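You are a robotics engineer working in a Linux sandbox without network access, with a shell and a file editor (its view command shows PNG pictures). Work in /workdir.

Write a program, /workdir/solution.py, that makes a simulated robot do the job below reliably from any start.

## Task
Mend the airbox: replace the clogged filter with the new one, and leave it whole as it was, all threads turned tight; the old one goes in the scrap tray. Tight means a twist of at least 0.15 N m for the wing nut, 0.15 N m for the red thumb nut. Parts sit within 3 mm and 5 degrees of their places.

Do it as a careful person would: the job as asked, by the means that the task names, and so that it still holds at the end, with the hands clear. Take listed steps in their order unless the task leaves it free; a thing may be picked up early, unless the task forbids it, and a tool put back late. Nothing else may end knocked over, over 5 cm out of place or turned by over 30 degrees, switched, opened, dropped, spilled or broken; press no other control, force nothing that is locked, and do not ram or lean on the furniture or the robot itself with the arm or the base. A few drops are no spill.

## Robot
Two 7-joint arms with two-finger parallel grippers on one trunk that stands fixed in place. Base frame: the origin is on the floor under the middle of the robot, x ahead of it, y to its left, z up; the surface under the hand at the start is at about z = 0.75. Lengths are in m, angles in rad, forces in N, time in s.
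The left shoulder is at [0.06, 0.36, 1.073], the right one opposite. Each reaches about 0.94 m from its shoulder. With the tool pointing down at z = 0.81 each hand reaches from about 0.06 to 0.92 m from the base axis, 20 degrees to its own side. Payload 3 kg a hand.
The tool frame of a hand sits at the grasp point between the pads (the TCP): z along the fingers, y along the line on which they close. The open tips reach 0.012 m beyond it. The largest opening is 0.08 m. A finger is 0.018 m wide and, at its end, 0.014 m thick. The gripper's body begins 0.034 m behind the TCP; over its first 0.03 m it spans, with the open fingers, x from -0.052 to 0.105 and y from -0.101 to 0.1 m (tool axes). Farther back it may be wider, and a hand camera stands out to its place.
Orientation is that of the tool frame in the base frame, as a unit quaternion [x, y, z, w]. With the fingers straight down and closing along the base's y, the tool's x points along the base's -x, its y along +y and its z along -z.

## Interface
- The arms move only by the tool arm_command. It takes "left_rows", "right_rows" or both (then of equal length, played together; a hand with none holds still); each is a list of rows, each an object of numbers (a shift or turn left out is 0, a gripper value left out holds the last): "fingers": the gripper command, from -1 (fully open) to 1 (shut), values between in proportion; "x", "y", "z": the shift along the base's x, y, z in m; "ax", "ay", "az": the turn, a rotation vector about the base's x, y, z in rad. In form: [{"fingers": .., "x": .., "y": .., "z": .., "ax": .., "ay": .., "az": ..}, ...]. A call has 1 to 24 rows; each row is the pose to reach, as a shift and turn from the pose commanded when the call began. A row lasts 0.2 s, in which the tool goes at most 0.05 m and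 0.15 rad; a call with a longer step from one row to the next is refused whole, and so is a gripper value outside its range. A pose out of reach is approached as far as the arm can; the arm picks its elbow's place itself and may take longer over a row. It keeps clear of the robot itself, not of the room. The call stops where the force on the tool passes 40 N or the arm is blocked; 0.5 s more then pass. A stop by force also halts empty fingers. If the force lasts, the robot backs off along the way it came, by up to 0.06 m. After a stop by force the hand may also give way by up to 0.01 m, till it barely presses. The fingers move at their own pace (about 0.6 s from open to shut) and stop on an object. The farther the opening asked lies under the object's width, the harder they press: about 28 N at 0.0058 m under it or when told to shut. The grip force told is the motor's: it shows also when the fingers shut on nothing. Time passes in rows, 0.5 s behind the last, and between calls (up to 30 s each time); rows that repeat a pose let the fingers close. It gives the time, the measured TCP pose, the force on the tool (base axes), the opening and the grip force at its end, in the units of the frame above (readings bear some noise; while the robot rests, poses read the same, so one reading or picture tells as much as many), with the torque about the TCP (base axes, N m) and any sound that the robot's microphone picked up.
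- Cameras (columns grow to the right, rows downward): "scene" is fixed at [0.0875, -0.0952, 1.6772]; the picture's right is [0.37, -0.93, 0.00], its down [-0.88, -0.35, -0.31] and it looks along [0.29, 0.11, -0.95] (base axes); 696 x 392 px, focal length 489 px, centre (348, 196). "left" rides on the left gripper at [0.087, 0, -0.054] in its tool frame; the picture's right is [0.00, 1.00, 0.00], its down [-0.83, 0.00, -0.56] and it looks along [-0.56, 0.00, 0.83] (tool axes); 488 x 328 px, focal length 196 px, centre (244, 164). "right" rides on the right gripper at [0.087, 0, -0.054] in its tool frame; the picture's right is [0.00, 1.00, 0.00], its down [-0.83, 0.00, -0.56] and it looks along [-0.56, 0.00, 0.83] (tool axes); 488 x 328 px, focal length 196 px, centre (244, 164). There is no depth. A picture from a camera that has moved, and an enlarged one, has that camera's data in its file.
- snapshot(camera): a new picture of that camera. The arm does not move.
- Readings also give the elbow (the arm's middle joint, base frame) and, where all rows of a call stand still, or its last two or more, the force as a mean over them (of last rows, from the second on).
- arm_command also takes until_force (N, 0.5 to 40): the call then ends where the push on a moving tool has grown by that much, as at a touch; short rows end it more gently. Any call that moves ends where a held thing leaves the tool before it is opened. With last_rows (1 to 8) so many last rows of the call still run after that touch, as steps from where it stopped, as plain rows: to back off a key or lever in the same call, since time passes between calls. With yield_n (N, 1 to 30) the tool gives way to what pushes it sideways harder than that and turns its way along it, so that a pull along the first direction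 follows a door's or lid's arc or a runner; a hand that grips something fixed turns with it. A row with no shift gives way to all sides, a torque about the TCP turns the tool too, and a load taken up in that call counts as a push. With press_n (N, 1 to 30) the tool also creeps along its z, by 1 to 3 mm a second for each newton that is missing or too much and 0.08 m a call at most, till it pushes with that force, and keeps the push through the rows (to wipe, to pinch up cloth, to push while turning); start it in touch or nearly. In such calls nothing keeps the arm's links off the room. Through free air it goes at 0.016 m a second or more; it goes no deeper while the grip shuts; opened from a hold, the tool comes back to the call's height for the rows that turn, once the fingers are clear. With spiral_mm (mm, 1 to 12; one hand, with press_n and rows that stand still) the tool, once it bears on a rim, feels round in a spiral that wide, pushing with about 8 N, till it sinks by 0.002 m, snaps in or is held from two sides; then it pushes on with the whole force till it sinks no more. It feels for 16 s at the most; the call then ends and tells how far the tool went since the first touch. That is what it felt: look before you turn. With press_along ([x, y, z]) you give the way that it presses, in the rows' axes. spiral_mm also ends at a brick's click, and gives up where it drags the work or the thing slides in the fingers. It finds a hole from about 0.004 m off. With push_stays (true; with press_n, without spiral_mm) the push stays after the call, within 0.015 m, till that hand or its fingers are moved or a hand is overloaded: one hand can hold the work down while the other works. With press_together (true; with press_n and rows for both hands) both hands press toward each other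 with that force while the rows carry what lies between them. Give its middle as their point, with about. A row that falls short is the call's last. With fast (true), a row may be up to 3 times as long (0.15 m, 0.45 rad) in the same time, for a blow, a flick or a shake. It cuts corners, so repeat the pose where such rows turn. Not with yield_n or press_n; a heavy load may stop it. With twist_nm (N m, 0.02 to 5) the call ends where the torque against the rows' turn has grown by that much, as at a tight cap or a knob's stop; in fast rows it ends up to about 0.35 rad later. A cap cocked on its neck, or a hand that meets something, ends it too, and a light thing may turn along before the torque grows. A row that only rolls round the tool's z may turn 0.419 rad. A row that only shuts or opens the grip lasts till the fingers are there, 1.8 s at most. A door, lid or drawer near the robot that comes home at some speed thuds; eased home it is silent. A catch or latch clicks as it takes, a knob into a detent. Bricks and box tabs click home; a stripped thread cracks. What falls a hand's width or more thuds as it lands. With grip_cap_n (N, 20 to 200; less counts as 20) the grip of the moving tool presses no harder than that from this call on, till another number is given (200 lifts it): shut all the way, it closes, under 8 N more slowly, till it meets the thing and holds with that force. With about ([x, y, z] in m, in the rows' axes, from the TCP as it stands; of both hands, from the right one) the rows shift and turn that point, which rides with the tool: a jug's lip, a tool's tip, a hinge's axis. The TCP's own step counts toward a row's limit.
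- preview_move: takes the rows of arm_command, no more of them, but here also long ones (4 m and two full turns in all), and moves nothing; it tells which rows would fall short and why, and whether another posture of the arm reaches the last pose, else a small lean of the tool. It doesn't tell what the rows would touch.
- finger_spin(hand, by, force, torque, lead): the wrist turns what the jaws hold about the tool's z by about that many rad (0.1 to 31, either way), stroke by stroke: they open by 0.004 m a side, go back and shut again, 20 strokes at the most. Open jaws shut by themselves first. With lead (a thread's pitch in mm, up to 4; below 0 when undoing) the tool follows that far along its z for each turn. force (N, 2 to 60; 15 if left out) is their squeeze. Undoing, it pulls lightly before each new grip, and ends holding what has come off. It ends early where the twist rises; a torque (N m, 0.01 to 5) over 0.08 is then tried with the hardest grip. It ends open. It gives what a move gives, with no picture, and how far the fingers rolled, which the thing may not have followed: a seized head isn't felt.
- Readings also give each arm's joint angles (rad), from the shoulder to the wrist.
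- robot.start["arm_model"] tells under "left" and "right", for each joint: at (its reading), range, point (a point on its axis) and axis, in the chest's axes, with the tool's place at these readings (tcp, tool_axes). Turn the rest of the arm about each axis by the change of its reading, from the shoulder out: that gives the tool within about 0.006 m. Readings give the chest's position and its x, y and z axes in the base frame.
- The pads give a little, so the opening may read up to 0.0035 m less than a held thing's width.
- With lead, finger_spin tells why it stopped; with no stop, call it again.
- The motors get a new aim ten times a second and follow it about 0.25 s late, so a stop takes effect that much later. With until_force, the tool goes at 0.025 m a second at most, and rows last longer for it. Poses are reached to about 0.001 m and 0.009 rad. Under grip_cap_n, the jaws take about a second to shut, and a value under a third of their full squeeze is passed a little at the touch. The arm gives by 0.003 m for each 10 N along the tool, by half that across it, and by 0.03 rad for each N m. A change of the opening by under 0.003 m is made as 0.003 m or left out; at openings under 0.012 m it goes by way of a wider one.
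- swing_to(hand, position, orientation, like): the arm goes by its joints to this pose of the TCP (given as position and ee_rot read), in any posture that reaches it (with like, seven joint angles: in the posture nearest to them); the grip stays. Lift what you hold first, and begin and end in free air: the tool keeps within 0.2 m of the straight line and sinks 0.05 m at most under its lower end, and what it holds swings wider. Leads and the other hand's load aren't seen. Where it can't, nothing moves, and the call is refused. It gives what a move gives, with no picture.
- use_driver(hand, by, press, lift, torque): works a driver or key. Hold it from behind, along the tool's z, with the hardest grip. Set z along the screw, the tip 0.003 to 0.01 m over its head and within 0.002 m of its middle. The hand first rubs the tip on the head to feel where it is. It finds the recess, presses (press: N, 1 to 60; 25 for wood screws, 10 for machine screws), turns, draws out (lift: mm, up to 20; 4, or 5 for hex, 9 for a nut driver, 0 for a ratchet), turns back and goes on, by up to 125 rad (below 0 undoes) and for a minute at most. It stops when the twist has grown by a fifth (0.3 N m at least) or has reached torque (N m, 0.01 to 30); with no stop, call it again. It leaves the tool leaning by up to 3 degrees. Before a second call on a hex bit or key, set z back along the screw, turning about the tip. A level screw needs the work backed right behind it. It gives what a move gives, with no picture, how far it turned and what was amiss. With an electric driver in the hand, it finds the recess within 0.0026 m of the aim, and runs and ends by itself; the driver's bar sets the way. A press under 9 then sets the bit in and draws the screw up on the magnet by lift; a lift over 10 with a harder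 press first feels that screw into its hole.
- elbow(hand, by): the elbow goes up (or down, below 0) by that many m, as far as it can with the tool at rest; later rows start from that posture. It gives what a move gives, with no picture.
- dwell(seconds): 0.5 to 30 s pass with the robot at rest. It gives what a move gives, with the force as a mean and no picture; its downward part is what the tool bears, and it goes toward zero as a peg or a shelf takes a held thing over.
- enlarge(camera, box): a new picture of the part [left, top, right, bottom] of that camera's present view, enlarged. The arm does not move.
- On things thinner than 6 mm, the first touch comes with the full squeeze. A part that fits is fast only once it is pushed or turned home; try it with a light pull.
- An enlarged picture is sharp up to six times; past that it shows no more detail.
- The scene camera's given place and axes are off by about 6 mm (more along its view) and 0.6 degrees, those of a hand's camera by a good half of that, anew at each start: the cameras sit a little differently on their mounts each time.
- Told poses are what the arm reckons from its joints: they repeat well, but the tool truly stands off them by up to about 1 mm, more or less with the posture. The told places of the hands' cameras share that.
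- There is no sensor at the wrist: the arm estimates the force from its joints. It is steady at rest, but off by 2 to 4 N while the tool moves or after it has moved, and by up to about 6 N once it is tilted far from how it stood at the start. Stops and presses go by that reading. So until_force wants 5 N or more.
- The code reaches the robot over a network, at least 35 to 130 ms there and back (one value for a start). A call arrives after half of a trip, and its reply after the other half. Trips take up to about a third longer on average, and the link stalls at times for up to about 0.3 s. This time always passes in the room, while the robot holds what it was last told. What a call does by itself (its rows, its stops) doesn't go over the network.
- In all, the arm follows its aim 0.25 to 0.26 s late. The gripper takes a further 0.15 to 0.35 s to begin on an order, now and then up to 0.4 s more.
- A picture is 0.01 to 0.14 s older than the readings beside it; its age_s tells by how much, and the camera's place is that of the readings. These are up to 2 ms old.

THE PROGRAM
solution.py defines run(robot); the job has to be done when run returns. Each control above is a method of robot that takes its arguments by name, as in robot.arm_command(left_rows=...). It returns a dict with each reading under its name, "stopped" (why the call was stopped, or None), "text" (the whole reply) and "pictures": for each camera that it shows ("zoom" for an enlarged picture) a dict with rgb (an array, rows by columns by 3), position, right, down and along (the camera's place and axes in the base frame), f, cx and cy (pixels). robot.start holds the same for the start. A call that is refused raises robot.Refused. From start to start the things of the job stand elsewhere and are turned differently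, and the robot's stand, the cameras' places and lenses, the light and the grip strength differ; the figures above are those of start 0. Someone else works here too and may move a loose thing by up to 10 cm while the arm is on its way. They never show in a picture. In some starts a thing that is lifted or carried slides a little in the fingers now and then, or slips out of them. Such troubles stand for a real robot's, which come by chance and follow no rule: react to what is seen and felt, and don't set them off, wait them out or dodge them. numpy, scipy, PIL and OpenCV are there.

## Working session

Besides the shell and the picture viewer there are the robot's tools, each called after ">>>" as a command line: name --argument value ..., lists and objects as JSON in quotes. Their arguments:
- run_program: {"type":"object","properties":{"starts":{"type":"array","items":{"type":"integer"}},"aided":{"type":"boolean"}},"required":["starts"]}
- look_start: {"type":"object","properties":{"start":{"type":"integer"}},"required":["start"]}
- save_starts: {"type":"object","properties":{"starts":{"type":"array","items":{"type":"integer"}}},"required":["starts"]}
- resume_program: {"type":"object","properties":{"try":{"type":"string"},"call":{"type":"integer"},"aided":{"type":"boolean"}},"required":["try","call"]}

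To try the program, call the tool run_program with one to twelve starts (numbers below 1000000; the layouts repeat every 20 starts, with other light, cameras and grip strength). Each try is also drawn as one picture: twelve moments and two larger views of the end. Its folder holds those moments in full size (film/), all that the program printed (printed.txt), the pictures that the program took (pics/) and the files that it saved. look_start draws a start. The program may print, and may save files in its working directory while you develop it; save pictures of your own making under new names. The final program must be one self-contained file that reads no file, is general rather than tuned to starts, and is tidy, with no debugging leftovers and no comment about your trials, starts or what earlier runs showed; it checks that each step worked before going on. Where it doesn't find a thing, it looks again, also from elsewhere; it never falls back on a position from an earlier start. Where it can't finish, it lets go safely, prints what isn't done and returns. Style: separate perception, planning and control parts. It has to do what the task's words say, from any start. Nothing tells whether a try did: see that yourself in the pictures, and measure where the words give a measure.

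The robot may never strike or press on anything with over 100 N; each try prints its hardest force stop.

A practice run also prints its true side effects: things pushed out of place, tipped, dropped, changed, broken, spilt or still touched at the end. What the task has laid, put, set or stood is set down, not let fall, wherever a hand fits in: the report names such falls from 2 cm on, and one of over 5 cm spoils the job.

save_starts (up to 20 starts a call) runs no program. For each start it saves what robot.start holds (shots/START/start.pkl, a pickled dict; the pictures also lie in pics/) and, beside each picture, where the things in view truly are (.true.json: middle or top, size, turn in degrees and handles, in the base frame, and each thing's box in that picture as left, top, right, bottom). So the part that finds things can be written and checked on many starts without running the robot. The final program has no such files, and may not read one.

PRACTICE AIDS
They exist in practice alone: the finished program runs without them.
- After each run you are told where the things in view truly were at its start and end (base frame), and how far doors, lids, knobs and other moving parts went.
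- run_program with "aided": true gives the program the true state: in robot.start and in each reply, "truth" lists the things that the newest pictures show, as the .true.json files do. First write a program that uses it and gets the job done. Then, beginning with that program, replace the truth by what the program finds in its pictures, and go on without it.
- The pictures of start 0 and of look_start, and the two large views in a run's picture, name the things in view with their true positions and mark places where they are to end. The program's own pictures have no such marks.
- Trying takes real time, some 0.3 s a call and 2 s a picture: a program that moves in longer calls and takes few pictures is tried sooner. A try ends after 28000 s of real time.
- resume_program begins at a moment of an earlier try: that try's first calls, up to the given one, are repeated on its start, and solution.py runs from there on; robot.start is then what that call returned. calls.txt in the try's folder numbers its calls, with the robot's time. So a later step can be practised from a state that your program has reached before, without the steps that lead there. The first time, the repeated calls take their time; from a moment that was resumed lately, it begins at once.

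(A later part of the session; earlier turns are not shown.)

```bash
cd /workdir; cat src/6_job.py
```

```text
# ----------------------------------------------------------------------------
# Looking: where the camera goes, and what its pictures tell about the world
# ----------------------------------------------------------------------------

SURVEY = [(0.42, -0.2, 1.1, 0, 0.3), (0.42, 0.03, 1.1, 0, 0.3), (0.36, -0.1, 1.15, 0, 0.15), (0.48, 0.12, 1.1, 0.5, 0.3),
          (0.4, -0.18, 1.12, -0.5, 0.3)]
SEEN = 0.48  # the least likeness of a thing that is really there


class Eyes:
    def __init__(self, camera, pilot):
        self.camera, self.pilot, self.arm, self.world = camera, pilot, pilot.arm, pilot.world

    def view(self):
        world, tool = self.world, self.arm.pose
        riders = [(fingers_model(self.arm.opening), tool)]
        if world.held:
            riders.append((world.held.model, tool * world.hold))
        return self.camera.view(riders, [(thing.model, pose) for thing, pose in world.obstacles()])

    def survey(self):
        """Find the closed box, calibrate the camera on it, and find all else on the bench."""
        arm, world = self.arm, self.world
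        for count in (2, 5, 5):
            arm.move(np.r_[arm.aim.p[:2], 1.12, 0, 0])
            views = []
            for place in SURVEY[:count]:
                arm.move(place)
                views.append(self.view())
            box, score = find_closed_box(world.cover.model, views)
            if score > SEEN and self.calibrate_on(box, views) and self.find_surroundings(views):
                for part in world.parts:
                    if part is not world.new_filter:
                        world.put_inside(part)
                return
        raise Failure("the airbox and the things round it were not all found")

    def calibrate_on(self, box, far_views):
        arm, world = self.arm, self.world
        views = {0: list(far_views), 1: [], 2: []}
        for y, z, quarters in ((0, 0.18, 0), (0, 0.09, 0), (0, 0.09, 2), (0, 0.09, 1), (STUD_Y, 0.07, 0), (-STUD_Y, 0.07, 0)):
            yaw = box.yaw + quarters * np.pi / 2
            if abs(yaw - arm.aim_yaw) > 1:
                arm.roll(yaw)
            arm.move(np.r_[box.apply((0, y, z)), yaw, 0])
            view = self.view()
            views[quarters] += [view, self.camera.close_up(view, box.apply((0, 0, 0.02)), 0.045)]
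        error, box, score = calibrate(views[0], views[2], views[1], world.cover.model, box)
        note("calibrated", error.p * 1000, score)
        if score > 0.27:
            self.camera.error, world.housing.pose = error, box.moved((0, 0, -RIM))
        return score > 0.27

    def find_surroundings(self, views):
        world, box = self.world, self.world.housing.pose
        tray, tray_score = find_coloured(world.tray.model, views, BENCH)
        new_filter, filter_score = find_coloured(world.new_filter.model, views, BENCH)
        if min(tray_score, filter_score) < SEEN:
            return False
        corner, corner_score = find_bench_corner(views, box, tray)
        leaflet, leaflet_score = search(world.leaflet.model, views, Pose(box.p + (0.28, 0, 0)), 0.18, 0.35)
        note("surroundings", tray_score, filter_score, corner_score, leaflet_score)
        if corner_score < 0.12 or leaflet_score < 0.25:
            return False
        world.tray.pose, world.new_filter.pose, world.corner, world.leaflet.pose = tray, new_filter, corner, leaflet
        return True

    def close_ups(self, view, thing, pose):
        """The view, with enlarged pictures of what tells most about the thing's place."""
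        world = self.world
        if thing is world.housing:
            balls = [(pose.apply((0, y, 0.076)), 0.02) for y in (-STUD_Y, STUD_Y)]
        elif thing is world.cover:
            balls = [(pose.apply((0, 0, 0.02)), 0.04)]
        else:
            balls = [(pose.apply((0, 0, 0.7 * thing.model.height)), thing.model.radius + 0.008)] * (thing is not world.tray)
        return [view] + [self.camera.close_up(view, *ball) for ball in balls if view.shows(ball[0])]

    def sight(self, thing, view=None, span=0.012, swing=0.35):
        """Look for the thing on its level, near where it is thought to be, and note its pose. True if it is seen."""
        world, view = self.world, view or self.view()

        def stud_unseen(pose):
            tips = pose.apply([(0, y, SIDE_STUD_TOP) for y in (-STUD_Y, STUD_Y)])
            return float(thing is world.housing and not view.sample(view.clear(), tips).all())

        def near(views, guess):
            return search(thing.model, views, guess, 0.004, 0.003 / thing.model.radius, 0.0005)

        wide = search(thing.model, [view], thing.pose, span, np.pi if thing is world.wing_nut else swing, handicap=stud_unseen)
        pose, score = max(wide, near([view], thing.pose), key=lambda f: f[1])
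        if score > 0.2:
            pose, score = near(self.close_ups(view, thing, pose), pose)
        note("sight", thing, pose, score)
        unmoved = np.linalg.norm(pose.p - thing.pose.p) < 0.003 and abs(wrap(pose.yaw - thing.pose.yaw)) < 0.03
        seen = score > SEEN - 0.12 * unmoved
        if seen:
            world.update(thing, pose)
        return seen

    def locate(self, thing, view=None):
        """Update the thing's pose. True if it was where it was thought to be, so that the hand has not moved."""
        if self.sight(thing, view):
            return True
        self.hunt(thing)
        return False

    def check_box(self):
        """See where the box stands now."""
        box = self.world.housing.pose
        self.pilot.travel((*box.apply((0.02, 0, 0.17)), box.yaw, 0))
        if not self.sight(self.world.box, span=0.02):
            self.hunt(self.world.box)

    def look_round(self, point, radius):
        """See that the loose things within the radius of the point stand where they were left; seek those that do not."""
        view = None
        for thing in self.world.loose_near(point, radius):
            if not (view and view.shows(thing.middle, 40) and self.sight(thing, view)):
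                view = next(self.views_of(thing, thing.middle, (0.2, 0.25)), None)
                if view and not self.sight(thing, view):
                    view = None
                    with suppress(Lost):
                        self.hunt(thing)

    def hunt(self, thing):
        """Look from several places for a thing that is not where it was, or may not lie as it did."""
        world = self.world
        note("HUNT", thing)
        print(f"Looking for the {thing.name}.")
        if thing in (world.box, world.housing, world.tray):
            found = self.hunt_standing(thing)
        elif thing in world.inside:
            found = self.hunt_standing(world.box) and self.examine(thing, thing.middle) or self.hunt_part(thing)
        else:
            found = self.hunt_part(thing)
        if not found:
            raise Lost(thing, "was not found")

    def hunt_standing(self, thing):
        """For a thing that can only have been shifted and turned on the bench."""
        return any(self.sight(thing, view, 0.13, np.pi) for view in self.views_of(thing, thing.middle, (0.19, 0.24)))

    def hunt_part(self, part):
        """For a part that may lie anywhere and anyhow."""
        tried = []
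        for point, count in plan_search(self.world, part):
            views = list(islice(self.views_of(part, point, (0.2, 0.25)), count))
            for clue, axis in (self.colour_clues if part.model.tint else self.shape_clues)(part, views, point):
                if sum(np.linalg.norm(clue - other) < 0.016 + 0.3 * part.model.radius for other in tried) < 2:
                    tried.append(clue)
                    if self.examine(part, clue, axis):
                        return True
        return False

    def views_of(self, thing, point, heights, axis=UP):
        """Views down on the point, from one side after the other."""
        places = plan_lookouts(self.world, thing, point, heights, axis)[:6]
        with suppress(Blocked):
            while places:
                del places[:self.pilot.travel_to_any(places) + 1]
                yield self.view()

    def patches(self, part, view, z):
        """Places on the level z where the view shows patches of the part's colour that nothing known accounts for."""
        known = [(thing.model, pose) for thing, pose in self.world.obstacles(part) if thing is not self.world.tray]
        area = np.pi * part.model.radius ** 2
        return blobs(view, part.model.tint, z, 0.04 * area, 4 * area, known)

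    def sees_in_housing(self, part):
        """Does the floor of the open housing show the part's colour, seen from over either end?"""
        world = self.world
        for y in (-0.05, 0.05):
            box = world.housing.pose
            self.pilot.travel((*box.apply((0.04, y, 0.17)), box.yaw, 0))
            patches = self.patches(part, self.view(), BENCH + 0.012)
            note("inside", part, [box.local(p).round(3).tolist() for p in patches], peek=True)
            if any(map(world.over_box, patches)):
                return True
        return False

    def colour_clues(self, part, views, point):
        """Where the views, which look at the point, show the part's colour: guesses at its middle and axis, likeliest first."""
        world = self.world
        for view in views:
            clues = [clue for place in self.patches(part, view, BENCH + part.model.middle[2])
                     for clue in world.rests_in_line(view.pose.p, place, part)]
            note("clues", part, np.round(clues, 3).tolist(), peek=True)
            clues = sorted((c for c in clues if world.has_room_for(part, c)), key=lambda c: np.linalg.norm(c - point))
            yield from product(clues[:3], [UP])

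    def shape_clues(self, part, views, point):
        """The same by the part's edges: flat on the bench, leaning on something, on its seat, or on top of other things."""
        world, model = self.world, part.model.detailed
        flat, leaning = ([model.grounded(pose, BENCH) for pose in model.lying_at(point, rests)]
                         for rests in (model.rests[:1], model.rests[1:]))
        seated = model.lying_at(world.seat(part).p + model.middle, model.rests[:1])
        on_top = np.arange(0.012, world.top_near(point, model.radius + 0.04, part) - BENCH + 0.013, 0.01)
        for guesses, span, heights in ((flat, 0.16, [0.002]), (seated, 0.09, [0, 0.008, 0.016]), (leaning, 0.12, [0.002]),
                                       (flat, 0.09, on_top)):
            if any(view.shows(guesses[0].p) for view in views):
                pose, score = search_lying(model, views, guesses, span, heights, 0.004, partial(world.could_lie, part))
                note("clues", part, pose, pose.tilt, span, score, peek=True)
                if score > 0.25:
                    yield pose.apply(model.middle), pose.R[:, 2]

    def examine(self, part, point, axis=UP):
        """Look at the point from several sides for the part, however it lies, and note its pose. True if it is there."""
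        world, model, views, marks = self.world, part.model.detailed, [], []
        span, sure = 0.012 + 0.3 * model.radius, 0.6 if model.tint else 0.44 if part is world.cover else 0.53
        heights = model.radius + np.array([0.08, 0.12, 0.17])
        for view in islice(self.views_of(part, point, heights, axis), 2 if model.tint else 3):
            patches = self.patches(part, view, point[2]) if part.small else []
            marks.append(next((p for p in patches if np.linalg.norm(p - point) < 0.05), point))
            radius = model.radius + span + np.linalg.norm(marks[-1] - point) / 2
            views.append(self.camera.close_up(view, (marks[-1] + point) / 2, radius))
        if not views:
            return False
        seen, miss = crossing([view.pose.p for view in views], marks)
        if len(views) > 1 and miss < 0.005 and np.linalg.norm(seen - point) < 0.06:
            point = np.r_[seen[:2], max(seen[2], BENCH + 0.006)]
        for _ in range(2):
            pose, score = search_lying(model, views, model.lying_at(point, model.rests), span, np.linspace(-0.6, 0.6, 9) * span,
                                       max(0.0015, model.radius / 30), partial(world.could_lie, part))
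            note("examined", part, pose, pose.tilt, point.round(4).tolist(), score)
            if score < 0.7 * sure or np.abs(pose.apply(model.middle) - point).max() < 0.5 * span:
                break
            point = pose.apply(model.middle)
        if score < sure - 0.08 * (part.small and abs(model.lowest(pose) - BENCH) < 0.005):
            return False
        if pose.tilt < 0.15:
            flat = Pose.level(*pose.p[:2], BENCH if abs(pose.p[2] - BENCH) < 0.003 else pose.p[2], pose.yaw)
            flat = refine(model, flat, views, ON_A_LEVEL if model.symmetry else ON_A_LEVEL_ROUND, 0.001)
            if likeness(model, flat, views)[0] > score - 0.04:
                pose = flat
        elif part.small:
            pose = model.settled(pose)
        world.found(part, pose)
        return True

    def measure_hold(self, view):
        """Find how the part lies in the fingers. True if it is seen there."""
        world, tool = self.world, self.arm.pose
        part = world.held
        views = self.close_ups(view, part, tool * world.hold)
        rolls = (-0.15, 0, 0.15) if part is world.wing_nut else [0]
        searches = [partial(search_in_hand, rolls=rolls, span=span) for span in (0.006, 0.016)]
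        for find in searches + [search_swung] * (part in (world.cover, world.plate)):
            pose, score = find(part.model, views, tool, world.hold)
            note("hold", part, pose, score, tool.inverse() * pose)
            if score > SEEN:
                world.hold = tool.inverse() * pose
                return True
        return False

    def measure_stud(self, view, tip):
        pose, score = search(stud_model(), [self.camera.close_up(view, tip, 0.01)], Pose(tip), 0.003, step=0.0003)
        note("stud", (pose.p - tip) * 1000, score)
        return pose.p if score > SEEN else tip

    def rise_of(self, nut):
        """How far the nut stands over its seat, seen from over it and after a quarter turn; None if it is not on its stud."""
        arm, seat = self.arm, Pose((*nut.pose.p[:2], self.world.seat(nut).p[2]), nut.pose.R)
        views = self.close_ups(self.view(), nut, seat)
        arm.roll(arm.aim_yaw + np.copysign(np.pi / 2, arm.middle_yaw - arm.aim_yaw))
        views += self.close_ups(self.view(), nut, seat)
        pose, score = search_on_stud(nut.model, views, seat, np.pi / 2)
        note("rise", nut, pose, score, pose.p[2] - seat.p[2])
        if score < SEEN or np.linalg.norm((pose.p - self.world.seat(nut).p)[:2]) > 0.004:
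            return None
        nut.pose = pose
        return pose.p[2] - seat.p[2]


# ----------------------------------------------------------------------------
# Handling: taking parts, setting them down and fitting them
# ----------------------------------------------------------------------------
< truncated lines 279-597 >
...world.hold, tip, yaw)
            checked(arm.move(raised(place, 0.018)))
            entered = (checked(arm.move(raised(place, 0.009), until_force=8))
                       and checked(arm.settle_on(raised(place, 0.003), until_force=8))
                       and checked(arm.settle_on(raised(place, -0.004), until_force=6, step=0.0015)))
            gap = self.press_down(level) if entered else self.gap_over(level)
            note("fit", part, gap, (arm.pose.p - place[:3])[:2] * 1000)
            if gap > 0.002:
                checked(arm.feel_in(spiral))
                gap = self.gap_over(level) if self.gap_over(level) < 0.002 else self.press_down(level)
                note("felt", part, gap, (arm.pose.p - place[:3])[:2] * 1000)
            if -0.0035 < gap < 0.002:
                return True
            checked(arm.rise(place[2] + 0.015 - arm.aim.p[2], 0.01))
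        return False

    def install(self):
        """Fit the held part, or else set it aside to take it afresh. True if it is seen in its place."""
        world, eyes = self.world, self.eyes
        part = world.held
        level = world.seat(part).p[2] + LOOSE * (part in world.nuts)
        if self.in_doubt or not self.fit(level):
            self.in_doubt = True
            self.park()
            eyes.check_box()
            return False
        self.let_go(level)
        world.put_inside(part, part.pose)
        if part in world.nuts and eyes.rise_of(part) is None:
            eyes.hunt(part)
        elif part not in world.nuts:
            eyes.locate(part)
        return part in world.inside and abs(part.pose.p[2] - level) < 0.003

    def carry(self, part, deliver, good_enough=lambda: False):
        """Take the part and deliver it; take it again where that fails, unless it has come to lie well enough."""
        for _ in range(10):
            try:
                self.pick(part)
                if deliver():
                    return
            except Slipped:
                note("SLIPPED", part, self.arm.pose.p, peek=True)
                self.let_go(BENCH)
                self.eyes.hunt(part)
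            if good_enough():
                return
        raise Failure(f"the {part.name} could not be put in its place")

    def set_aside(self, part, avoid=()):
        self.carry(part, partial(self.park, avoid), partial(lies_aside, self.world, part, avoid))


# ----------------------------------------------------------------------------
# Threads
# ----------------------------------------------------------------------------

PITCH = 0.001 / (2 * np.pi)  # metres that a nut travels for each radian
LOOSE = 0.0062  # how high a nut lies over its seat when it is off the thread
SEATED = 0.0035  # the most that a seated nut may seem to stand over its seat
TIGHT = 0.15


class Spanner:
    """Turns nuts with the fingers. The box stands loose on the bench, so the hand leans on it while it twists hard."""

    def __init__(self, handler):
        self.handler, self.eyes, self.arm, self.world = handler, handler.eyes, handler.arm, handler.world

    def reach(self, nut):
        """Bring the fingers round the nut. The wing nut is turned by its hub, with the wings between the fingers."""
        self.handler.reach_for(nut, [], np.pi / 2 * nut.flat_sided)

    def grip_point(self, nut, rise):
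        return np.r_[nut.pose.p[:2], self.world.seat(nut).p[2] + nut.grip_z + np.clip(rise, 0, LOOSE)]

    def stroke(self, nut, way):
        """The hand's yaw at the start of the next stroke, and its sweep; way is 1 to undo, -1 to do up."""
        arm = self.arm
        if not nut.flat_sided:
            return arm.middle_yaw - 2 * way, 4.0 * way
        start = arm.middle_yaw - 0.8 * way
        start += wrap(arm.aim_yaw - start, np.pi)
        return start, arm.middle_yaw + way * np.pi / 2 - start

    def leave(self, nut):
        """Let go of the nut, and see where the box and the nut now are.

        Gives its rise, which is endless if it is off its stud.
        """
        arm = self.arm
        arm.grip(nut.ready)
        arm.rise(HOVER)
        yaw = arm.aim_yaw + np.pi / 2
        self.eyes.check_box()
        nut.pose = Pose.level(*nut.pose.p, yaw)
        for _ in range(3):
            self.handler.hover_over(nut)
            rise = self.eyes.rise_of(nut)
            if rise is not None:
                return rise
            self.eyes.hunt(nut)
            if nut not in self.world.inside:
                return np.inf
        raise Failure(f"the {nut.name} is not seen on its stud")

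    def pull(self):
        """The force that it takes to raise the gripped nut a little."""
        arm = self.arm
        before = arm.push
        arm.rise(0.004, 0.002)
        force = before - arm.push
        arm.rise(-0.004, 0.002)
        return force

    def unscrew(self, nut):
        """Turn the nut through the thread's whole length, until it looks and feels loose on its stud."""
        arm = self.arm
        for attempt in range(4):
            self.reach(nut)
            rise, (start, sweep) = 0.0, self.stroke(nut, 1)
            going = (arm.regrip(nut.ready, self.grip_point(nut, rise), start)
                     and arm.twist_through([0.0] + steps(0, 0.6, 0.08) + steps(0.6, sweep, 0.3), 15))
            arm.ease_off()
            while going and (rise := rise + sweep * PITCH) < LOOSE + 6 * PITCH:
                start, sweep = self.stroke(nut, 1)
                going = arm.regrip(nut.ready, self.grip_point(nut, rise + 2 * PITCH), start, sweep)
            pull = self.pull() if going else np.inf
            note("pull", nut, pull)
            if self.leave(nut) > LOOSE - 0.002 and (pull < 5 + 0.5 * attempt or nut not in self.world.inside):
                return
        raise Failure(f"the {nut.name} does not come loose")

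    def run_down(self, nut, rise, until):
        """Spin the free nut down to that rise, or until it resists. False if a stroke was stopped."""
        arm, felt = self.arm, []
        while rise > until + 0.3 * PITCH and not (len(felt) > 2 and min(felt[-2:]) > np.median(felt[:-2]) + 0.18):
            start, sweep = self.stroke(nut, -1)
            sweep = max(sweep, (until - rise) / PITCH)
            point = self.grip_point(nut, rise - 2 * PITCH)
            if rise < LOOSE - 2 * PITCH:
                going = arm.regrip(nut.ready, point, start, sweep, lean=4)
            else:
                going = arm.regrip(nut.ready, point, start) and arm.twist_through([0.0] + steps(0, sweep, 0.25), 6)
            if not going:
                return False
            rise += sweep * PITCH
            felt.append(arm.felt_twist())
        note("spun", nut, np.round(felt, 2).tolist(), arm.push)
        arm.ease_off()
        return True

    def idle_twists(self, nut):
        """What the twist reads while the open hand rolls as it does in tightening."""
        arm, felt = self.arm, []
        arm.grip(nut.ready)
        for _ in range(6):
            arm.twist_through([-0.08] * 2)
            felt.append(arm.felt_twist())
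        arm.roll(arm.aim_yaw + 0.48)
        return felt

    def take_hold(self, nut, rise):
        """Grip the nut afresh for tightening. Gives how far the hand can then roll."""
        self.arm.ease_off()
        start, sweep = self.stroke(nut, -1)
        self.arm.regrip(nut.ready, self.grip_point(nut, rise), start)
        return 0.4 - sweep

    def tighten(self, nut, rise):
        """Turn the nut in small steps until it resists. Gives the twist that it then bears."""
        arm, idle = self.arm, self.idle_twists(nut)
        felt, twists, zero, left = [], np.zeros(4), np.median(idle), 0.0
        while rise > -8 * PITCH and np.sum(twists > 0.1) < 20 and twists[-4:].mean() < (0.27 if nut.flat_sided else 0.19):
            if left <= 0:
                left = self.take_hold(nut, rise)
            angle = 0.07 if twists[-1] > 0.08 else 0.14
            if not arm.twist_through([-angle] * 2, 11):
                break
            rise, left = rise - angle * PITCH, left - angle
            felt.append(arm.felt_twist())
            zero = np.median(idle + felt[:-8])
            twists = np.r_[np.zeros(4), felt - zero]
            note("step", nut, rise / PITCH, twists[-1], arm.twist, arm.push, arm.pose.p[2], peek=twists[-1] > 0.08)
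            if arm.pose.p[2] < self.grip_point(nut, rise)[2] - 0.002:
                if not nut.flat_sided and twists[-3:].mean() > 0.08:
                    break
                left = 0.0
        twist = twists[-4:].mean()
        if not nut.flat_sided and twist < 0.26:
            twist = max(twist, self.wring(nut, zero))
        arm.ease_off()
        return twist

    def wring(self, nut, zero):
        """The last of the turn for a round nut.

        The pads pass on more twist the less the hand leans, and most in a brisk roll.
        """
        arm, twists = self.arm, []
        self.take_hold(nut, 0.0)
        for lean in (8, 7, 6, 5, 4, 3, 3):
            arm.twist_through([-0.08] * 2, lean)
            twists.append(arm.felt_twist() - zero)
            note("step", nut, 99.0, twists[-1], arm.twist, arm.push, arm.pose.p[2], peek=True)
            if len(twists) > 3 and np.mean(twists[-4:]) > 0.25:
                break
        else:
            arm.twist_through([-0.25] * 2, 4)
            note("brisk", nut)
        return np.mean(twists[-4:])

    def screw_down(self, nut):
        """Gives the twist that the nut was tightened to, or None if it has to be put on its stud again."""
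        rise, margin = LOOSE, 3.5 * PITCH
        for _ in range(4):
            self.reach(nut)
            twist = self.tighten(nut, min(rise, margin)) if self.run_down(nut, rise, margin) else 0.0
            note("done", nut, twist, peek=True)
            rise, margin = max(self.leave(nut), 0.0), 16 * PITCH
            if nut not in self.world.inside:
                return None
            if twist > TIGHT + 0.02:
                if rise < SEATED:
                    return twist
                self.unscrew(nut)
                return None
        if rise > SEATED:
            raise Failure(f"the {nut.name} does not screw down")
        return twist


# ----------------------------------------------------------------------------
# The job
# ----------------------------------------------------------------------------


class Job:
    """The right hand does the work; the left one waits aside until it has to fetch something."""

    def __init__(self, robot):
        self.robot, self.world = robot, World()
        right, left = (Pilot(Arm(robot, side), self.world) for side in ("right", "left"))
        self.handler = Handler(Eyes(Camera(robot, "right"), right), Hand(left))
        self.spanner = Spanner(self.handler)
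        self.undone = []

    def get_ready(self):
        """Take the left arm out of the way, and look the bench over."""
        left = self.handler.helper.arm
        left.move(np.r_[left.aim.p[:2], RESTS["left"][2], left.aim_yaw, 0])
        left.move(RESTS["left"])
        self.handler.eyes.survey()

    def take_off(self, part):
        if part in self.world.nuts:
            self.spanner.unscrew(part)
        if part is self.world.cover:  # it needs much room, and the camera sees little past it
            self.handler.eyes.look_round(part.middle, np.inf)
        self.handler.set_aside(part)

    def scrap(self, part):
        self.handler.carry(part, self.handler.scrap)

    def put_on(self, part):
        self.handler.carry(part, self.handler.install)

    def screw_on(self, nut):
        for _ in range(3):
            self.put_on(nut)
            home = self.world.housing.pose
            twist = self.spanner.screw_down(nut)
            if nut in self.world.thumb_nuts:
                self.handler.put_box_back(home)
            if twist is not None:
                print(f"The {nut.name} bears {twist:.2f} N m.")
                if twist < TIGHT:
                    self.undone.append(f"tighten the {nut.name}")
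                return
        raise Failure(f"the {nut.name} does not take its thread")

    def recover(self, nut):
        """Find a nut that may have fallen into the housing, which holds nothing else by now; if so, pour it out."""
        handler = self.handler
        for _ in range(3):
            handler.eyes.check_box()
            if not handler.eyes.sees_in_housing(nut):
                return handler.eyes.hunt(nut)
            nut.pose = Pose(handler.empty_housing())
        raise Failure(f"the {nut.name} does not come out of the housing")

    def steps_off(self, parts):
        """Steps, as (what is to be done, how), that take the parts off the box."""
        return [(f"put the {part.name} in the tray", partial(self.scrap, part)) if part is self.world.old_filter else
                (f"take off the {part.name}", partial(self.take_off, part)) for part in parts]

    def steps_on(self):
        """The steps that make the box whole."""
        world = self.world
        return [(f"fit the {part.name}", partial(self.screw_on if part in world.nuts else self.put_on, part))
                for part in (world.new_filter, world.plate, world.wing_nut, world.cover, *world.thumb_nuts)]

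    def steps(self):
        world = self.world
        off = (*world.thumb_nuts, world.cover, world.wing_nut, world.plate, world.old_filter)
        return [("find the parts", self.get_ready), *self.steps_off(off), *self.steps_on()]

    def steps_after_losing(self, nut):
        """The steps that are left when the nut may lie in the open box: all else has to come out first."""
        world = self.world
        world.inside = [part for part in world.inside if part is not nut]
        off = [part for part in (world.plate, world.old_filter, world.new_filter) if part in world.inside]
        return [*self.steps_off(off), (f"recover the {nut.name}", partial(self.recover, nut)), *self.steps_on()]

    def run(self):
        world, to_do, losses = self.world, self.steps(), 0
        try:
            while to_do:
                note("STEP", 13 - len(to_do))
                try:
                    to_do[0][1]()
                    del to_do[0]
                    if world.old_filter not in world.inside and not world.in_tray(world.old_filter):  # it had to make room
                        to_do = self.steps_off([world.old_filter]) + to_do
                except Lost as loss:
                    if loss.thing is not world.wing_nut or (losses := losses + 1) > 2:
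                        raise
                    to_do = self.steps_after_losing(loss.thing)
        except Exception as trouble:
            note("TROUBLE", traceback.format_exc())
            print(f"Stopped: {trouble}.")
        self.undone += [words for words, _ in to_do]
        print(f"Not done: {'; '.join(self.undone)}." if self.undone else "The airbox is mended.")
        with suppress(Failure, self.robot.Refused):
            self.handler.withdraw()


def run(robot):
    Job(robot).run()
```

```bash
cd /workdir && sed -n 1,420p src/3_perception.py
```

```text
# ----------------------------------------------------------------------------
# Perception
# ----------------------------------------------------------------------------


def ramp(values, low, high):
    return np.clip((values - low) / (high - low), 0, 1)


class View:
    """A picture with its camera, and the (model, pose) pairs that ride on the hand or stand about."""

    def __init__(self, picture, mount_error=None, riders=(), others=()):
        self.rgb = np.asarray(picture["rgb"])
        self.f, self.centre = picture["f"], np.array([picture["cx"], picture["cy"]]) - 0.5
        axes = np.array([picture["right"], picture["down"], picture["along"]], float).T
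        self.told = Pose(picture["position"], Rotation.from_matrix(axes).as_matrix())
        self.pose = self.told * (mount_error or Pose())
        self.riders, self.blockers = list(riders), [*riders, *others]
        self.size = np.array(self.rgb.shape[1::-1])
        self.tone = cv2.GaussianBlur(np.log(self.rgb.astype(np.float32) + 30), (0, 0), 0.7)
        self._maps = {}

    def project(self, points):
        q = self.pose.local(points)
        return self.centre + self.f * q[..., :2] / np.maximum(q[..., 2:], 1e-3)

    def shows(self, points, border=3):
        pixels = self.project(points)
        return ((pixels > border) & (pixels < self.size - 1 - border)).all(-1)

    def at_height(self, pixels, z):
        """Where the rays of these pixels meet the level z."""
        flat = (np.asarray(pixels, float) - self.centre) / self.f
        rays = np.concatenate([flat, np.ones_like(flat[..., :1])], -1) @ self.pose.R.T
        return self.pose.p + rays * (z - self.pose.p[2]) / np.minimum(rays[..., 2:], -1e-3)

    def scale(self, point):
        """Pixels to the metre at that point."""
        return self.f / max(self.pose.local(point)[2], 0.02)

    def normals(self, points, tangents):
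        along = self.project(points + 1e-4 * tangents) - self.project(points)
        along /= np.linalg.norm(along, axis=-1, keepdims=True) + 1e-12
        return np.stack([-along[..., 1], along[..., 0]], -1)

    def sample(self, image, points):
        """The image's values where the points show; 0 outside the picture."""
        pixels = np.rint(self.project(points)).astype(int)
        u, v = pixels[..., 0], pixels[..., 1]
        inside = (u >= 0) & (u < self.size[0]) & (v >= 0) & (v < self.size[1])
        return image[v * inside, u * inside] * inside

    def beside(self, things):
        """1 at the pixels that none of the (model, pose) pairs covers."""
        mask = np.ones(self.rgb.shape[:2], np.uint8)
        for model, pose in things:
            for solid in model.solids:
                pixels = np.clip(self.project(pose.apply(solid.hull)), -1e4, 1e4).astype(np.int32)
                cv2.fillConvexPoly(mask, cv2.convexHull(pixels), 0)
        return mask.astype(np.float32)

    def clear(self, but=None):
        """1 at the pixels that nothing on the hand covers."""
        riders = [(model, pose) for model, pose in self.riders if model is not but]
        key = ("clear", len(riders))
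        if key not in self._maps:
            self._maps[key] = self.beside(riders)
        return self._maps[key]

    def tint(self, name):
        """Per pixel how much it has that colour (0 to 1)."""
        if name not in self._maps:
            r, g, b = np.log(cv2.GaussianBlur(self.rgb.astype(np.float32), (0, 0), 0.7) + 6).transpose(2, 0, 1)
            redness, yellowness = r - g, g - b
            self._maps[name] = {
                "red": ramp(redness - 0.4 * np.maximum(yellowness, 0), 0.22, 0.42),
                "yellow": ramp(yellowness - 0.5 * redness, 0.45, 0.7),
                "brass": ramp(yellowness - redness, 0.18, 0.38),
                "blue": ramp(-redness - yellowness, 0.3, 0.6),
            }[name]
        return self._maps[name]

    def edge_field(self, blur):
        """Per pixel the doubled angle of the colour gradient, as a complex number: near 1 in size on clean edges."""
        blur = round(max(blur, 0.7) * 2) / 2
        if blur not in self._maps:
            tone = cv2.GaussianBlur(self.tone, (0, 0), max(0.5, 0.4 * blur))
            gx, gy = (cv2.Scharr(tone, cv2.CV_32F, *d) / 32 for d in ((1, 0), (0, 1)))
            power = (gx * gx + gy * gy).sum(2)
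            floor = 6 * np.percentile(power, 40) + 1e-6
            real, imaginary, power = (cv2.GaussianBlur(image, (0, 0), blur) for image in
                                      ((gx * gx - gy * gy).sum(2), 2 * (gx * gy).sum(2), power))
            self._maps[blur] = ((real + 1j * imaginary) / (power + floor)).astype(np.complex64)
        return self._maps[blur]

    def agreement(self, points, tangents, blur=1.0, shifts=np.zeros((1, 3))):
        """For each shift and edge point how well the picture shows such an edge there (-1 to 1)."""
        n = self.normals(points, tangents)
        field = self.sample(self.edge_field(blur), points + shifts[:, None])
        return (field * (n[:, 0] - 1j * n[:, 1]) ** 2).real

    def nearest_edges(self, pixels, normals, reach):
        """Along each normal, the offset of the likeliest edge (pixels) and a weight for it."""
        offsets = np.arange(-np.ceil(2 * reach) - 1, np.ceil(2 * reach) + 1.1, 0.5)
        side = np.stack([normals[:, 1], -normals[:, 0]], -1)
        profile = 0
        for k in (-1.5, 0, 1.5):
            at = (pixels + k * side)[:, None] + offsets[:, None] * normals[:, None]
            at = at.astype(np.float32)
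            profile = profile + cv2.remap(self.tone, at[..., 0], at[..., 1], cv2.INTER_CUBIC,
                                          borderMode=cv2.BORDER_REPLICATE) / 3
        slope = np.linalg.norm(profile[:, 2:] - profile[:, :-2], axis=2)
        before, here, after = slope[:, :-2], slope[:, 1:-1], slope[:, 2:]
        offsets = offsets[2:-2]
        strength = here / (here + 0.06)
        merit = ((here >= before) & (here > after)) * strength * np.exp(-0.5 * (offsets / reach) ** 2)
        k, rows = merit.argmax(1), np.arange(len(pixels))
        a, b, c = before[rows, k], here[rows, k], after[rows, k]
        fine = np.clip(0.25 * (a - c) / np.minimum(a - 2 * b + c, -1e-9), -0.25, 0.25)
        return offsets[k] + fine, strength[rows, k] ** 2 * (merit[rows, k] > 0)


ALL_WAYS = np.eye(6)
ON_A_LEVEL = ALL_WAYS[[0, 1, 5]]
ON_A_LEVEL_ROUND = ALL_WAYS[[0, 1]]


def solve_edges(place, count, reaches):
    """Fit parameters so that model edges lie on picture edges.

    place(x) gives a list of (view, points, tangents); reaches are the search widths in metres.
    """
    x = np.zeros(count)
    for reach in reaches:
        targets = []
        for view, points, tangents in place(x):
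            pixels, normals = view.project(points), view.normals(points, tangents)
            width = max(reach * view.scale(points.mean(0)), 1.0)
            offsets, weights = view.nearest_edges(pixels, normals, width)
            targets.append((pixels + offsets[:, None] * normals, normals, weights, width))

        def misses(x):
            return np.concatenate([((view.project(points) - goal) * normals).sum(1) / width
                                   for (view, points, _), (goal, normals, _, width) in zip(place(x), targets)])

        weights = np.concatenate([t[2] for t in targets])
        miss = misses(x)
        slopes = np.array([(misses(x + 1e-5 * e) - miss) / 1e-5 for e in np.eye(count)]).T
        step = np.zeros(count)
        for softness in (1.0, 0.6, 0.4, 0.4):
            w = weights / (1 + ((miss + slopes @ step) / softness) ** 2) ** 2
            normal = slopes.T @ (w[:, None] * slopes)
            step = -np.linalg.solve(normal + 1e-4 * np.diag(np.diag(normal)) + 30 * np.eye(count),
                                    slopes.T @ (w * miss))
        x = x + step
    return x


def likeness(model, pose, views, shifts=np.zeros((1, 3)), slack=0.0, most=400):
    """How well the views show the model at the pose moved by each shift: about 0 by chance, 1 at best."""
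    edges = paint = shown = expected = 0
    for view in views:
        points, tangents = model.seen_edges(pose, view) if len(shifts) == 1 else model.facing_edges(pose, view.pose.p)
        every = len(points) // most + 1
        points, tangents = pose.apply(points[::every]), tangents[::every] @ pose.R.T
        mask = view.clear(model)
        clear = view.sample(mask, points + shifts[:, None]) if len(shifts) > 1 else np.ones((1, len(points)))
        marks = view.agreement(points, tangents, max(1.0, slack * view.scale(pose.p)), shifts)
        edges, shown, expected = edges + (marks * clear).sum(1), shown + clear.sum(1), expected + len(points)
        if model.tint:
            spots = pose.apply(model.paint) + shifts[:, None]
            share = view.sample(view.tint(model.tint) * mask, spots).sum(1) / (view.sample(mask, spots).sum(1) + 0.5)
            paint = paint + share * clear.sum(1)
    count = np.maximum(shown, 0.5 * expected) + 5
    return (edges + paint) / (2 * count) if model.tint else edges / count


def spill(model, pose, view):
    """How much of the band round the model's outline has its colour too, where nothing else accounts for that."""
    corners = np.clip(view.project(pose.apply(model.hull)), -1e4, 1e4).astype(np.int32)
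    outside = cv2.fillConvexPoly(np.ones(view.rgb.shape[:2], np.uint8), cv2.convexHull(corners), 0)
    distance = cv2.distanceTransform(outside, cv2.DIST_L2, 3) / view.scale(pose.p)
    coloured = [b for b in view.blockers if b[0].tint and b[0] is not model]
    band = (distance > 0.0015) & (distance < 0.005) & (view.beside(coloured) > 0)
    return float((view.tint(model.tint) * band).sum() / (band.sum() + 1))


def refine(model, pose, views, ways, reach=0.002):
    """Move the pose in the given ways (rows: shift, turn) onto the edges that the views show."""
    for reaches in (reach * np.array([1, 1, 0.6, 0.6]), np.minimum(0.6 * reach, [0.0007, 0.0005, 0.0004, 0.0003, 0.0003])):
        seen = [(view, *model.seen_edges(pose, view)) for view in views]
        seen = [s for s in seen if len(s[1]) >= 8]
        if not seen:
            break

        def shifted(x, start=pose):
            return start.moved(*np.split(x @ ways, 2))

        def place(x):
            at = shifted(x)
            return [(view, at.apply(points), tangents @ at.R.T) for view, points, tangents in seen]

        pose = shifted(solve_edges(place, len(ways), reaches))
    return pose


def grid(span, step, first, second):
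    """Shifts that fill a square in the plane of two axes."""
    ticks = np.arange(-span, span + step / 2, step)
    return (ticks[:, None, None] * np.asarray(first) + ticks[:, None] * np.asarray(second)).reshape(-1, 3)


def no_handicap(pose):
    return 0.0


def best_match(model, views, guesses, shifts, step, ways, keep, handicap=no_handicap):
    """Try every shift of every guess and refine the best few; a handicap of 1 rules a pose out.

    Gives the best pose and its score.
    """
    found = []
    for pose in guesses:
        scores = likeness(model, pose, views, shifts, 0.6 * step, most=90)
        found += [(scores[k], pose.moved(shifts[k])) for k in np.argsort(-scores)[:8]]
    starts = []
    for _, pose in sorted(found, key=lambda f: -f[0]):
        if len(starts) < keep and all(np.abs(pose.apply(model.hull) - other.apply(model.hull)).max() > 2.5 * step
                                      for other in starts) and handicap(pose) < 1:
            starts.append(pose)
    found = []
    for start in starts:
        pose = refine(model, start, views, ways, step)
        spilt = np.mean([spill(model, pose, view) for view in views]) if model.tint else 0.0
        found.append((pose, float(likeness(model, pose, views)[0] - handicap(pose) - min(0.6 * spilt, 0.12))))
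    return max(found, key=lambda f: f[1], default=(guesses[0], 0.0))


def tiled(views, guesses, span, step):
    """Guesses and shifts that cover the level square round each guess, in tiles over which the model looks alike."""
    distance = min(np.linalg.norm(view.pose.p - guesses[0].p) for view in views)
    tiles = int(np.ceil(span / (0.2 * distance)))
    middles = (2 * np.arange(tiles) + 1 - tiles) * span / tiles
    return ([guess.moved((x, y, 0)) for x, y, guess in product(middles, middles, guesses)],
            grid(span / tiles, step, (1, 0, 0), (0, 1, 0)))


def search(model, views, guess, span, swing=np.pi, step=None, keep=4, handicap=no_handicap):
    """Find the model on the level of the guess, within span of it and turned by swing at most."""
    step = step or max(model.radius / 25, 2 / max(view.scale(guess.p) for view in views), span / 40)
    angles = [0.0]
    if model.symmetry:
        swing = min(swing, model.symmetry / 2)
        angles = np.linspace(-swing, swing, 2 * int(np.ceil(swing * model.radius / step / 1.5)) + 1)
    guesses, shifts = tiled(views, [guess.moved(spin=(0, 0, angle)) for angle in angles], span, step)
    return best_match(model, views, guesses, shifts, step, ON_A_LEVEL if model.symmetry else ON_A_LEVEL_ROUND, keep, handicap)


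def search_lying(model, views, guesses, span, heights, step, allowed):
    """Find the model lying like one of the guesses, within span of it and at one of the heights over it."""
    def ruled_out(pose):
        """A flat thing that no view faces is not told from any straight edge."""
        eyes = pose.local([view.pose.p for view in views])
        edge_on = model.height < model.radius / 2 and (np.abs(eyes[:, 2]) < 0.3 * np.linalg.norm(eyes, axis=1)).all()
        return float(edge_on or not allowed(pose))

    guesses, shifts = tiled(views, guesses, span, step)
    shifts = np.vstack([shifts + height * UP for height in heights])
    rough = best_match(model, views, guesses, shifts, step, ALL_WAYS, 12, ruled_out)
    polished = best_match(model, views, rough[:1], np.zeros((1, 3)), 2 * step, ALL_WAYS, 1, ruled_out)
    return polished if polished[1] > rough[1] + 0.02 else rough


def search_in_hand(model, views, tool, hold, rolls, span=0.006):
    """Find how the model lies between the fingers, having slid or swung from the hold (its pose in the tool frame)."""
    x, y, z = tool.R.T
    still = np.zeros(3)
    ways = [np.r_[axis, still] for axis in (x, y, z)] + [np.r_[still, z]] * bool(model.symmetry)
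    step = max(model.radius / 80, 0.0004, span / 20)

    def crosswise(pose):
        return 0.09 * min(abs(tool.local(pose.p)[0] - hold.p[0]) / span, 1)

    def match(pitches, ways):
        guesses = [tool * Pose(R=turn((0, pitch, 0))) * hold * Pose(R=turn((0, 0, roll)))
                   for pitch in pitches for roll in rolls]
        return best_match(model, views, guesses, grid(span, step, x, z), step, np.array(ways), 5, crosswise)

    slid, swung = match([0], ways), match(np.linspace(-0.21, 0.21, 7), ways + [np.r_[still, y]])
    return swung if swung[1] > slid[1] + 0.04 else slid


def search_swung(model, views, tool, hold):
    """The same for a large part that something has pushed far round between the fingers."""
    rolls = np.linspace(-0.4, 0.4, 17) if model.symmetry else [0]
    guesses = [tool * Pose(R=turn((0, pitch, 0))) * hold * Pose(R=turn((0, 0, roll)))
               for pitch in np.linspace(-0.9, 0.9, 27) for roll in rolls]
    step = model.radius / 30
    return best_match(model, views, guesses, grid(0.004, step, tool.R[:, 0], tool.R[:, 2]), step, ALL_WAYS, 8)


def search_on_stud(model, views, seat, swing):
    """Find a nut anywhere on the length of its stud."""
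    shifts = np.vstack([grid(0.003, 0.0006, (1, 0, 0), (0, 1, 0)) + (0, 0, z) for z in np.arange(-0.001, 0.009, 0.001)])
    angles = np.linspace(-swing, swing, 2 * int(swing / 0.07) + 1) if model.symmetry else [0]
    ways = ALL_WAYS[[0, 1, 2, 5] if model.symmetry else [0, 1, 2]]
    return best_match(model, views, [seat.moved(spin=(0, 0, a)) for a in angles], shifts, 0.0006, ways, 5)


def blobs(view, tint, z, smallest, largest, known=()):
    """Places on the level z of the patches of that colour whose area (square metres) is within the bounds.

    Patches on those of the known (model, pose) pairs that may show the same colour do not count.
    """
    mask, alike = np.ones(view.rgb.shape[:2], np.float32), ("brass", "yellow", "red") if tint == "brass" else (tint,)
    for model, pose in sorted(known, key=lambda k: k[1].p[2]):
        mask[view.beside([(model, pose)]) == 0] = model.tint not in alike
    mask = view.clear() * cv2.erode(mask, np.ones((5, 5)))
    count, _, stats, middles = cv2.connectedComponentsWithStats((view.tint(tint) * mask > 0.5).astype(np.uint8))
    places = [(view.at_height(middles[k], z), stats[k, cv2.CC_STAT_AREA]) for k in range(1, count)]
    places.sort(key=lambda p: -p[1])
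    return [place for place, area in places if smallest < area / view.scale(place) ** 2 < largest]


def crossing(eyes, marks):
    """The point nearest to the lines from the eyes through the marks, and by how much the lines miss it."""
    ways = [(mark - eye) / np.linalg.norm(mark - eye) for eye, mark in zip(eyes, marks)]
    across = [np.eye(3) - np.outer(way, way) for way in ways]
    point = np.linalg.pinv(sum(across)) @ sum(a @ eye for a, eye in zip(across, eyes))
    return point, max(np.linalg.norm(a @ (point - eye)) for a, eye in zip(across, eyes))


def find_coloured(model, views, z):
    """The best match of a coloured thing that stands on the level z, anywhere in the views."""
    area = np.pi * model.radius ** 2
    places = [p for view in views for p in blobs(view, model.tint, z + 0.8 * model.height, 0.15 * area, 3 * area)[:4]]
    found = [search(model, views, Pose((*p[:2], z)), 0.6 * model.radius, keep=1) for p in places if p[0] < 0.8]
    return max(found, key=lambda f: f[1], default=(None, 0.0))


def find_closed_box(cover, views):
    """The cover on the box, by its two red nuts. Gives its pose and likeness."""
    found = []
    for view in views:
        nuts = blobs(view, "red", BENCH + RIM + 0.018, 0.0002, 0.0012)[:8]
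        for a, b in product(nuts, nuts):
            if abs(np.linalg.norm(a - b) - 2 * STUD_Y) < 0.015 and a[1] > b[1]:
                guess = Pose.level(*(a + b)[:2] / 2, BENCH + RIM, np.arctan2(b[0] - a[0], a[1] - b[1]))
                pose = refine(cover, guess, [view], ON_A_LEVEL, 0.005)
                found.append((pose, float(likeness(cover, pose, [view], slack=0.003)[0])))
    return max(found, key=lambda f: f[1], default=(None, 0.0))


def find_bench_corner(views, box, tray):
    """The bench's front left corner, from the edges where its light top ends: before the box and left of the tray.

    Gives its pose and the weaker edge's contrast.
    """
    def contrast(points, inward):
        total = 0
        for view in views:
            tone = view.tone.mean(2)
            inner, outer = points + 0.005 * inward, points - 0.005 * inward
            shown = view.sample(view.clear(), inner) * view.sample(view.clear(), outer)
            total = total + (np.clip(view.sample(tone, inner) - view.sample(tone, outer), 0, 0.3) * shown).mean(1)
        return total / 0.3 / len(views)

    found = []
    for yaw in np.arange(-0.2, 0.201, 0.02):
        frame = Pose.level(box.p[0], box.p[1], BENCH, yaw)
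        fronts = np.arange(-0.35, -0.06, 0.002)
        lefts = max(frame.local(tray.p)[1], 0.05) + np.arange(0.04, 0.35, 0.002)
        front = contrast(frame.apply([[(x, y, 0) for y in np.arange(-0.45, 0.25, 0.01)] for x in fronts]), frame.R[:, 0])
        x0 = fronts[front.argmax()]
        left = contrast(frame.apply([[(x0 + x, y, 0) for x in np.arange(0, 0.25, 0.01)] for y in lefts]), -frame.R[:, 1])
        found.append((frame * Pose((x0, lefts[left.argmax()], 0)), front.max(), left.max()))
    pose, front, left = max(found, key=lambda f: 2 * f[1] + f[2])
    return pose, float(min(front, left))


def fit_mount(views, model, pose, error):
    """Fit the hand camera's error on its mount and the model's pose together."""
    for reaches in ([0.006, 0.005, 0.004, 0.003, 0.002], [0.0015, 0.001, 0.0007], [0.0005, 0.0004, 0.0003, 0.0003]):
        for view in views:
            view.pose = view.told * error
        chosen = [view for view in views if view.scale(pose.p) * reaches[0] < 15]
        seen = [(view, *model.seen_edges(pose, view)) for view in chosen]
        seen = [s for s in seen if len(s[1]) >= 8]
        if not seen:
            break

        def changed(x, error=error, pose=pose):
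            return error.moved(x[:3], x[3:6]), pose.moved((x[6], x[7], 0), (0, 0, x[8]))

        def place(x):
            mount, at = changed(x)
            for view in views:
                view.pose = view.told * mount
            return [(view, at.apply(points), tangents @ at.R.T) for view, points, tangents in seen]

        x = solve_edges(place, 9, reaches)
        place(x)
        error, pose = changed(x)
    return error, pose


def calibrate(ahead, reverse, others, model, pose):
    """Find the hand camera's true place on its mount from views of one thing.

    The reverse views are taken half a turn of the hand from those ahead, which doubles the sideways error.
    Gives the mount's error, the thing's pose and the least likeness among the views.
    """
    def slid(shift):
        """Camera and thing shifted together on the level, which looks the same in the views ahead."""
        return error.moved(ahead[-1].told.R.T @ shift), pose.moved(shift)

    error, pose = fit_mount(ahead, model, pose, Pose())
    error, pose = slid(ahead[-1].told.R @ error.p * (-1, -1, 0))
    for view in reverse:
```

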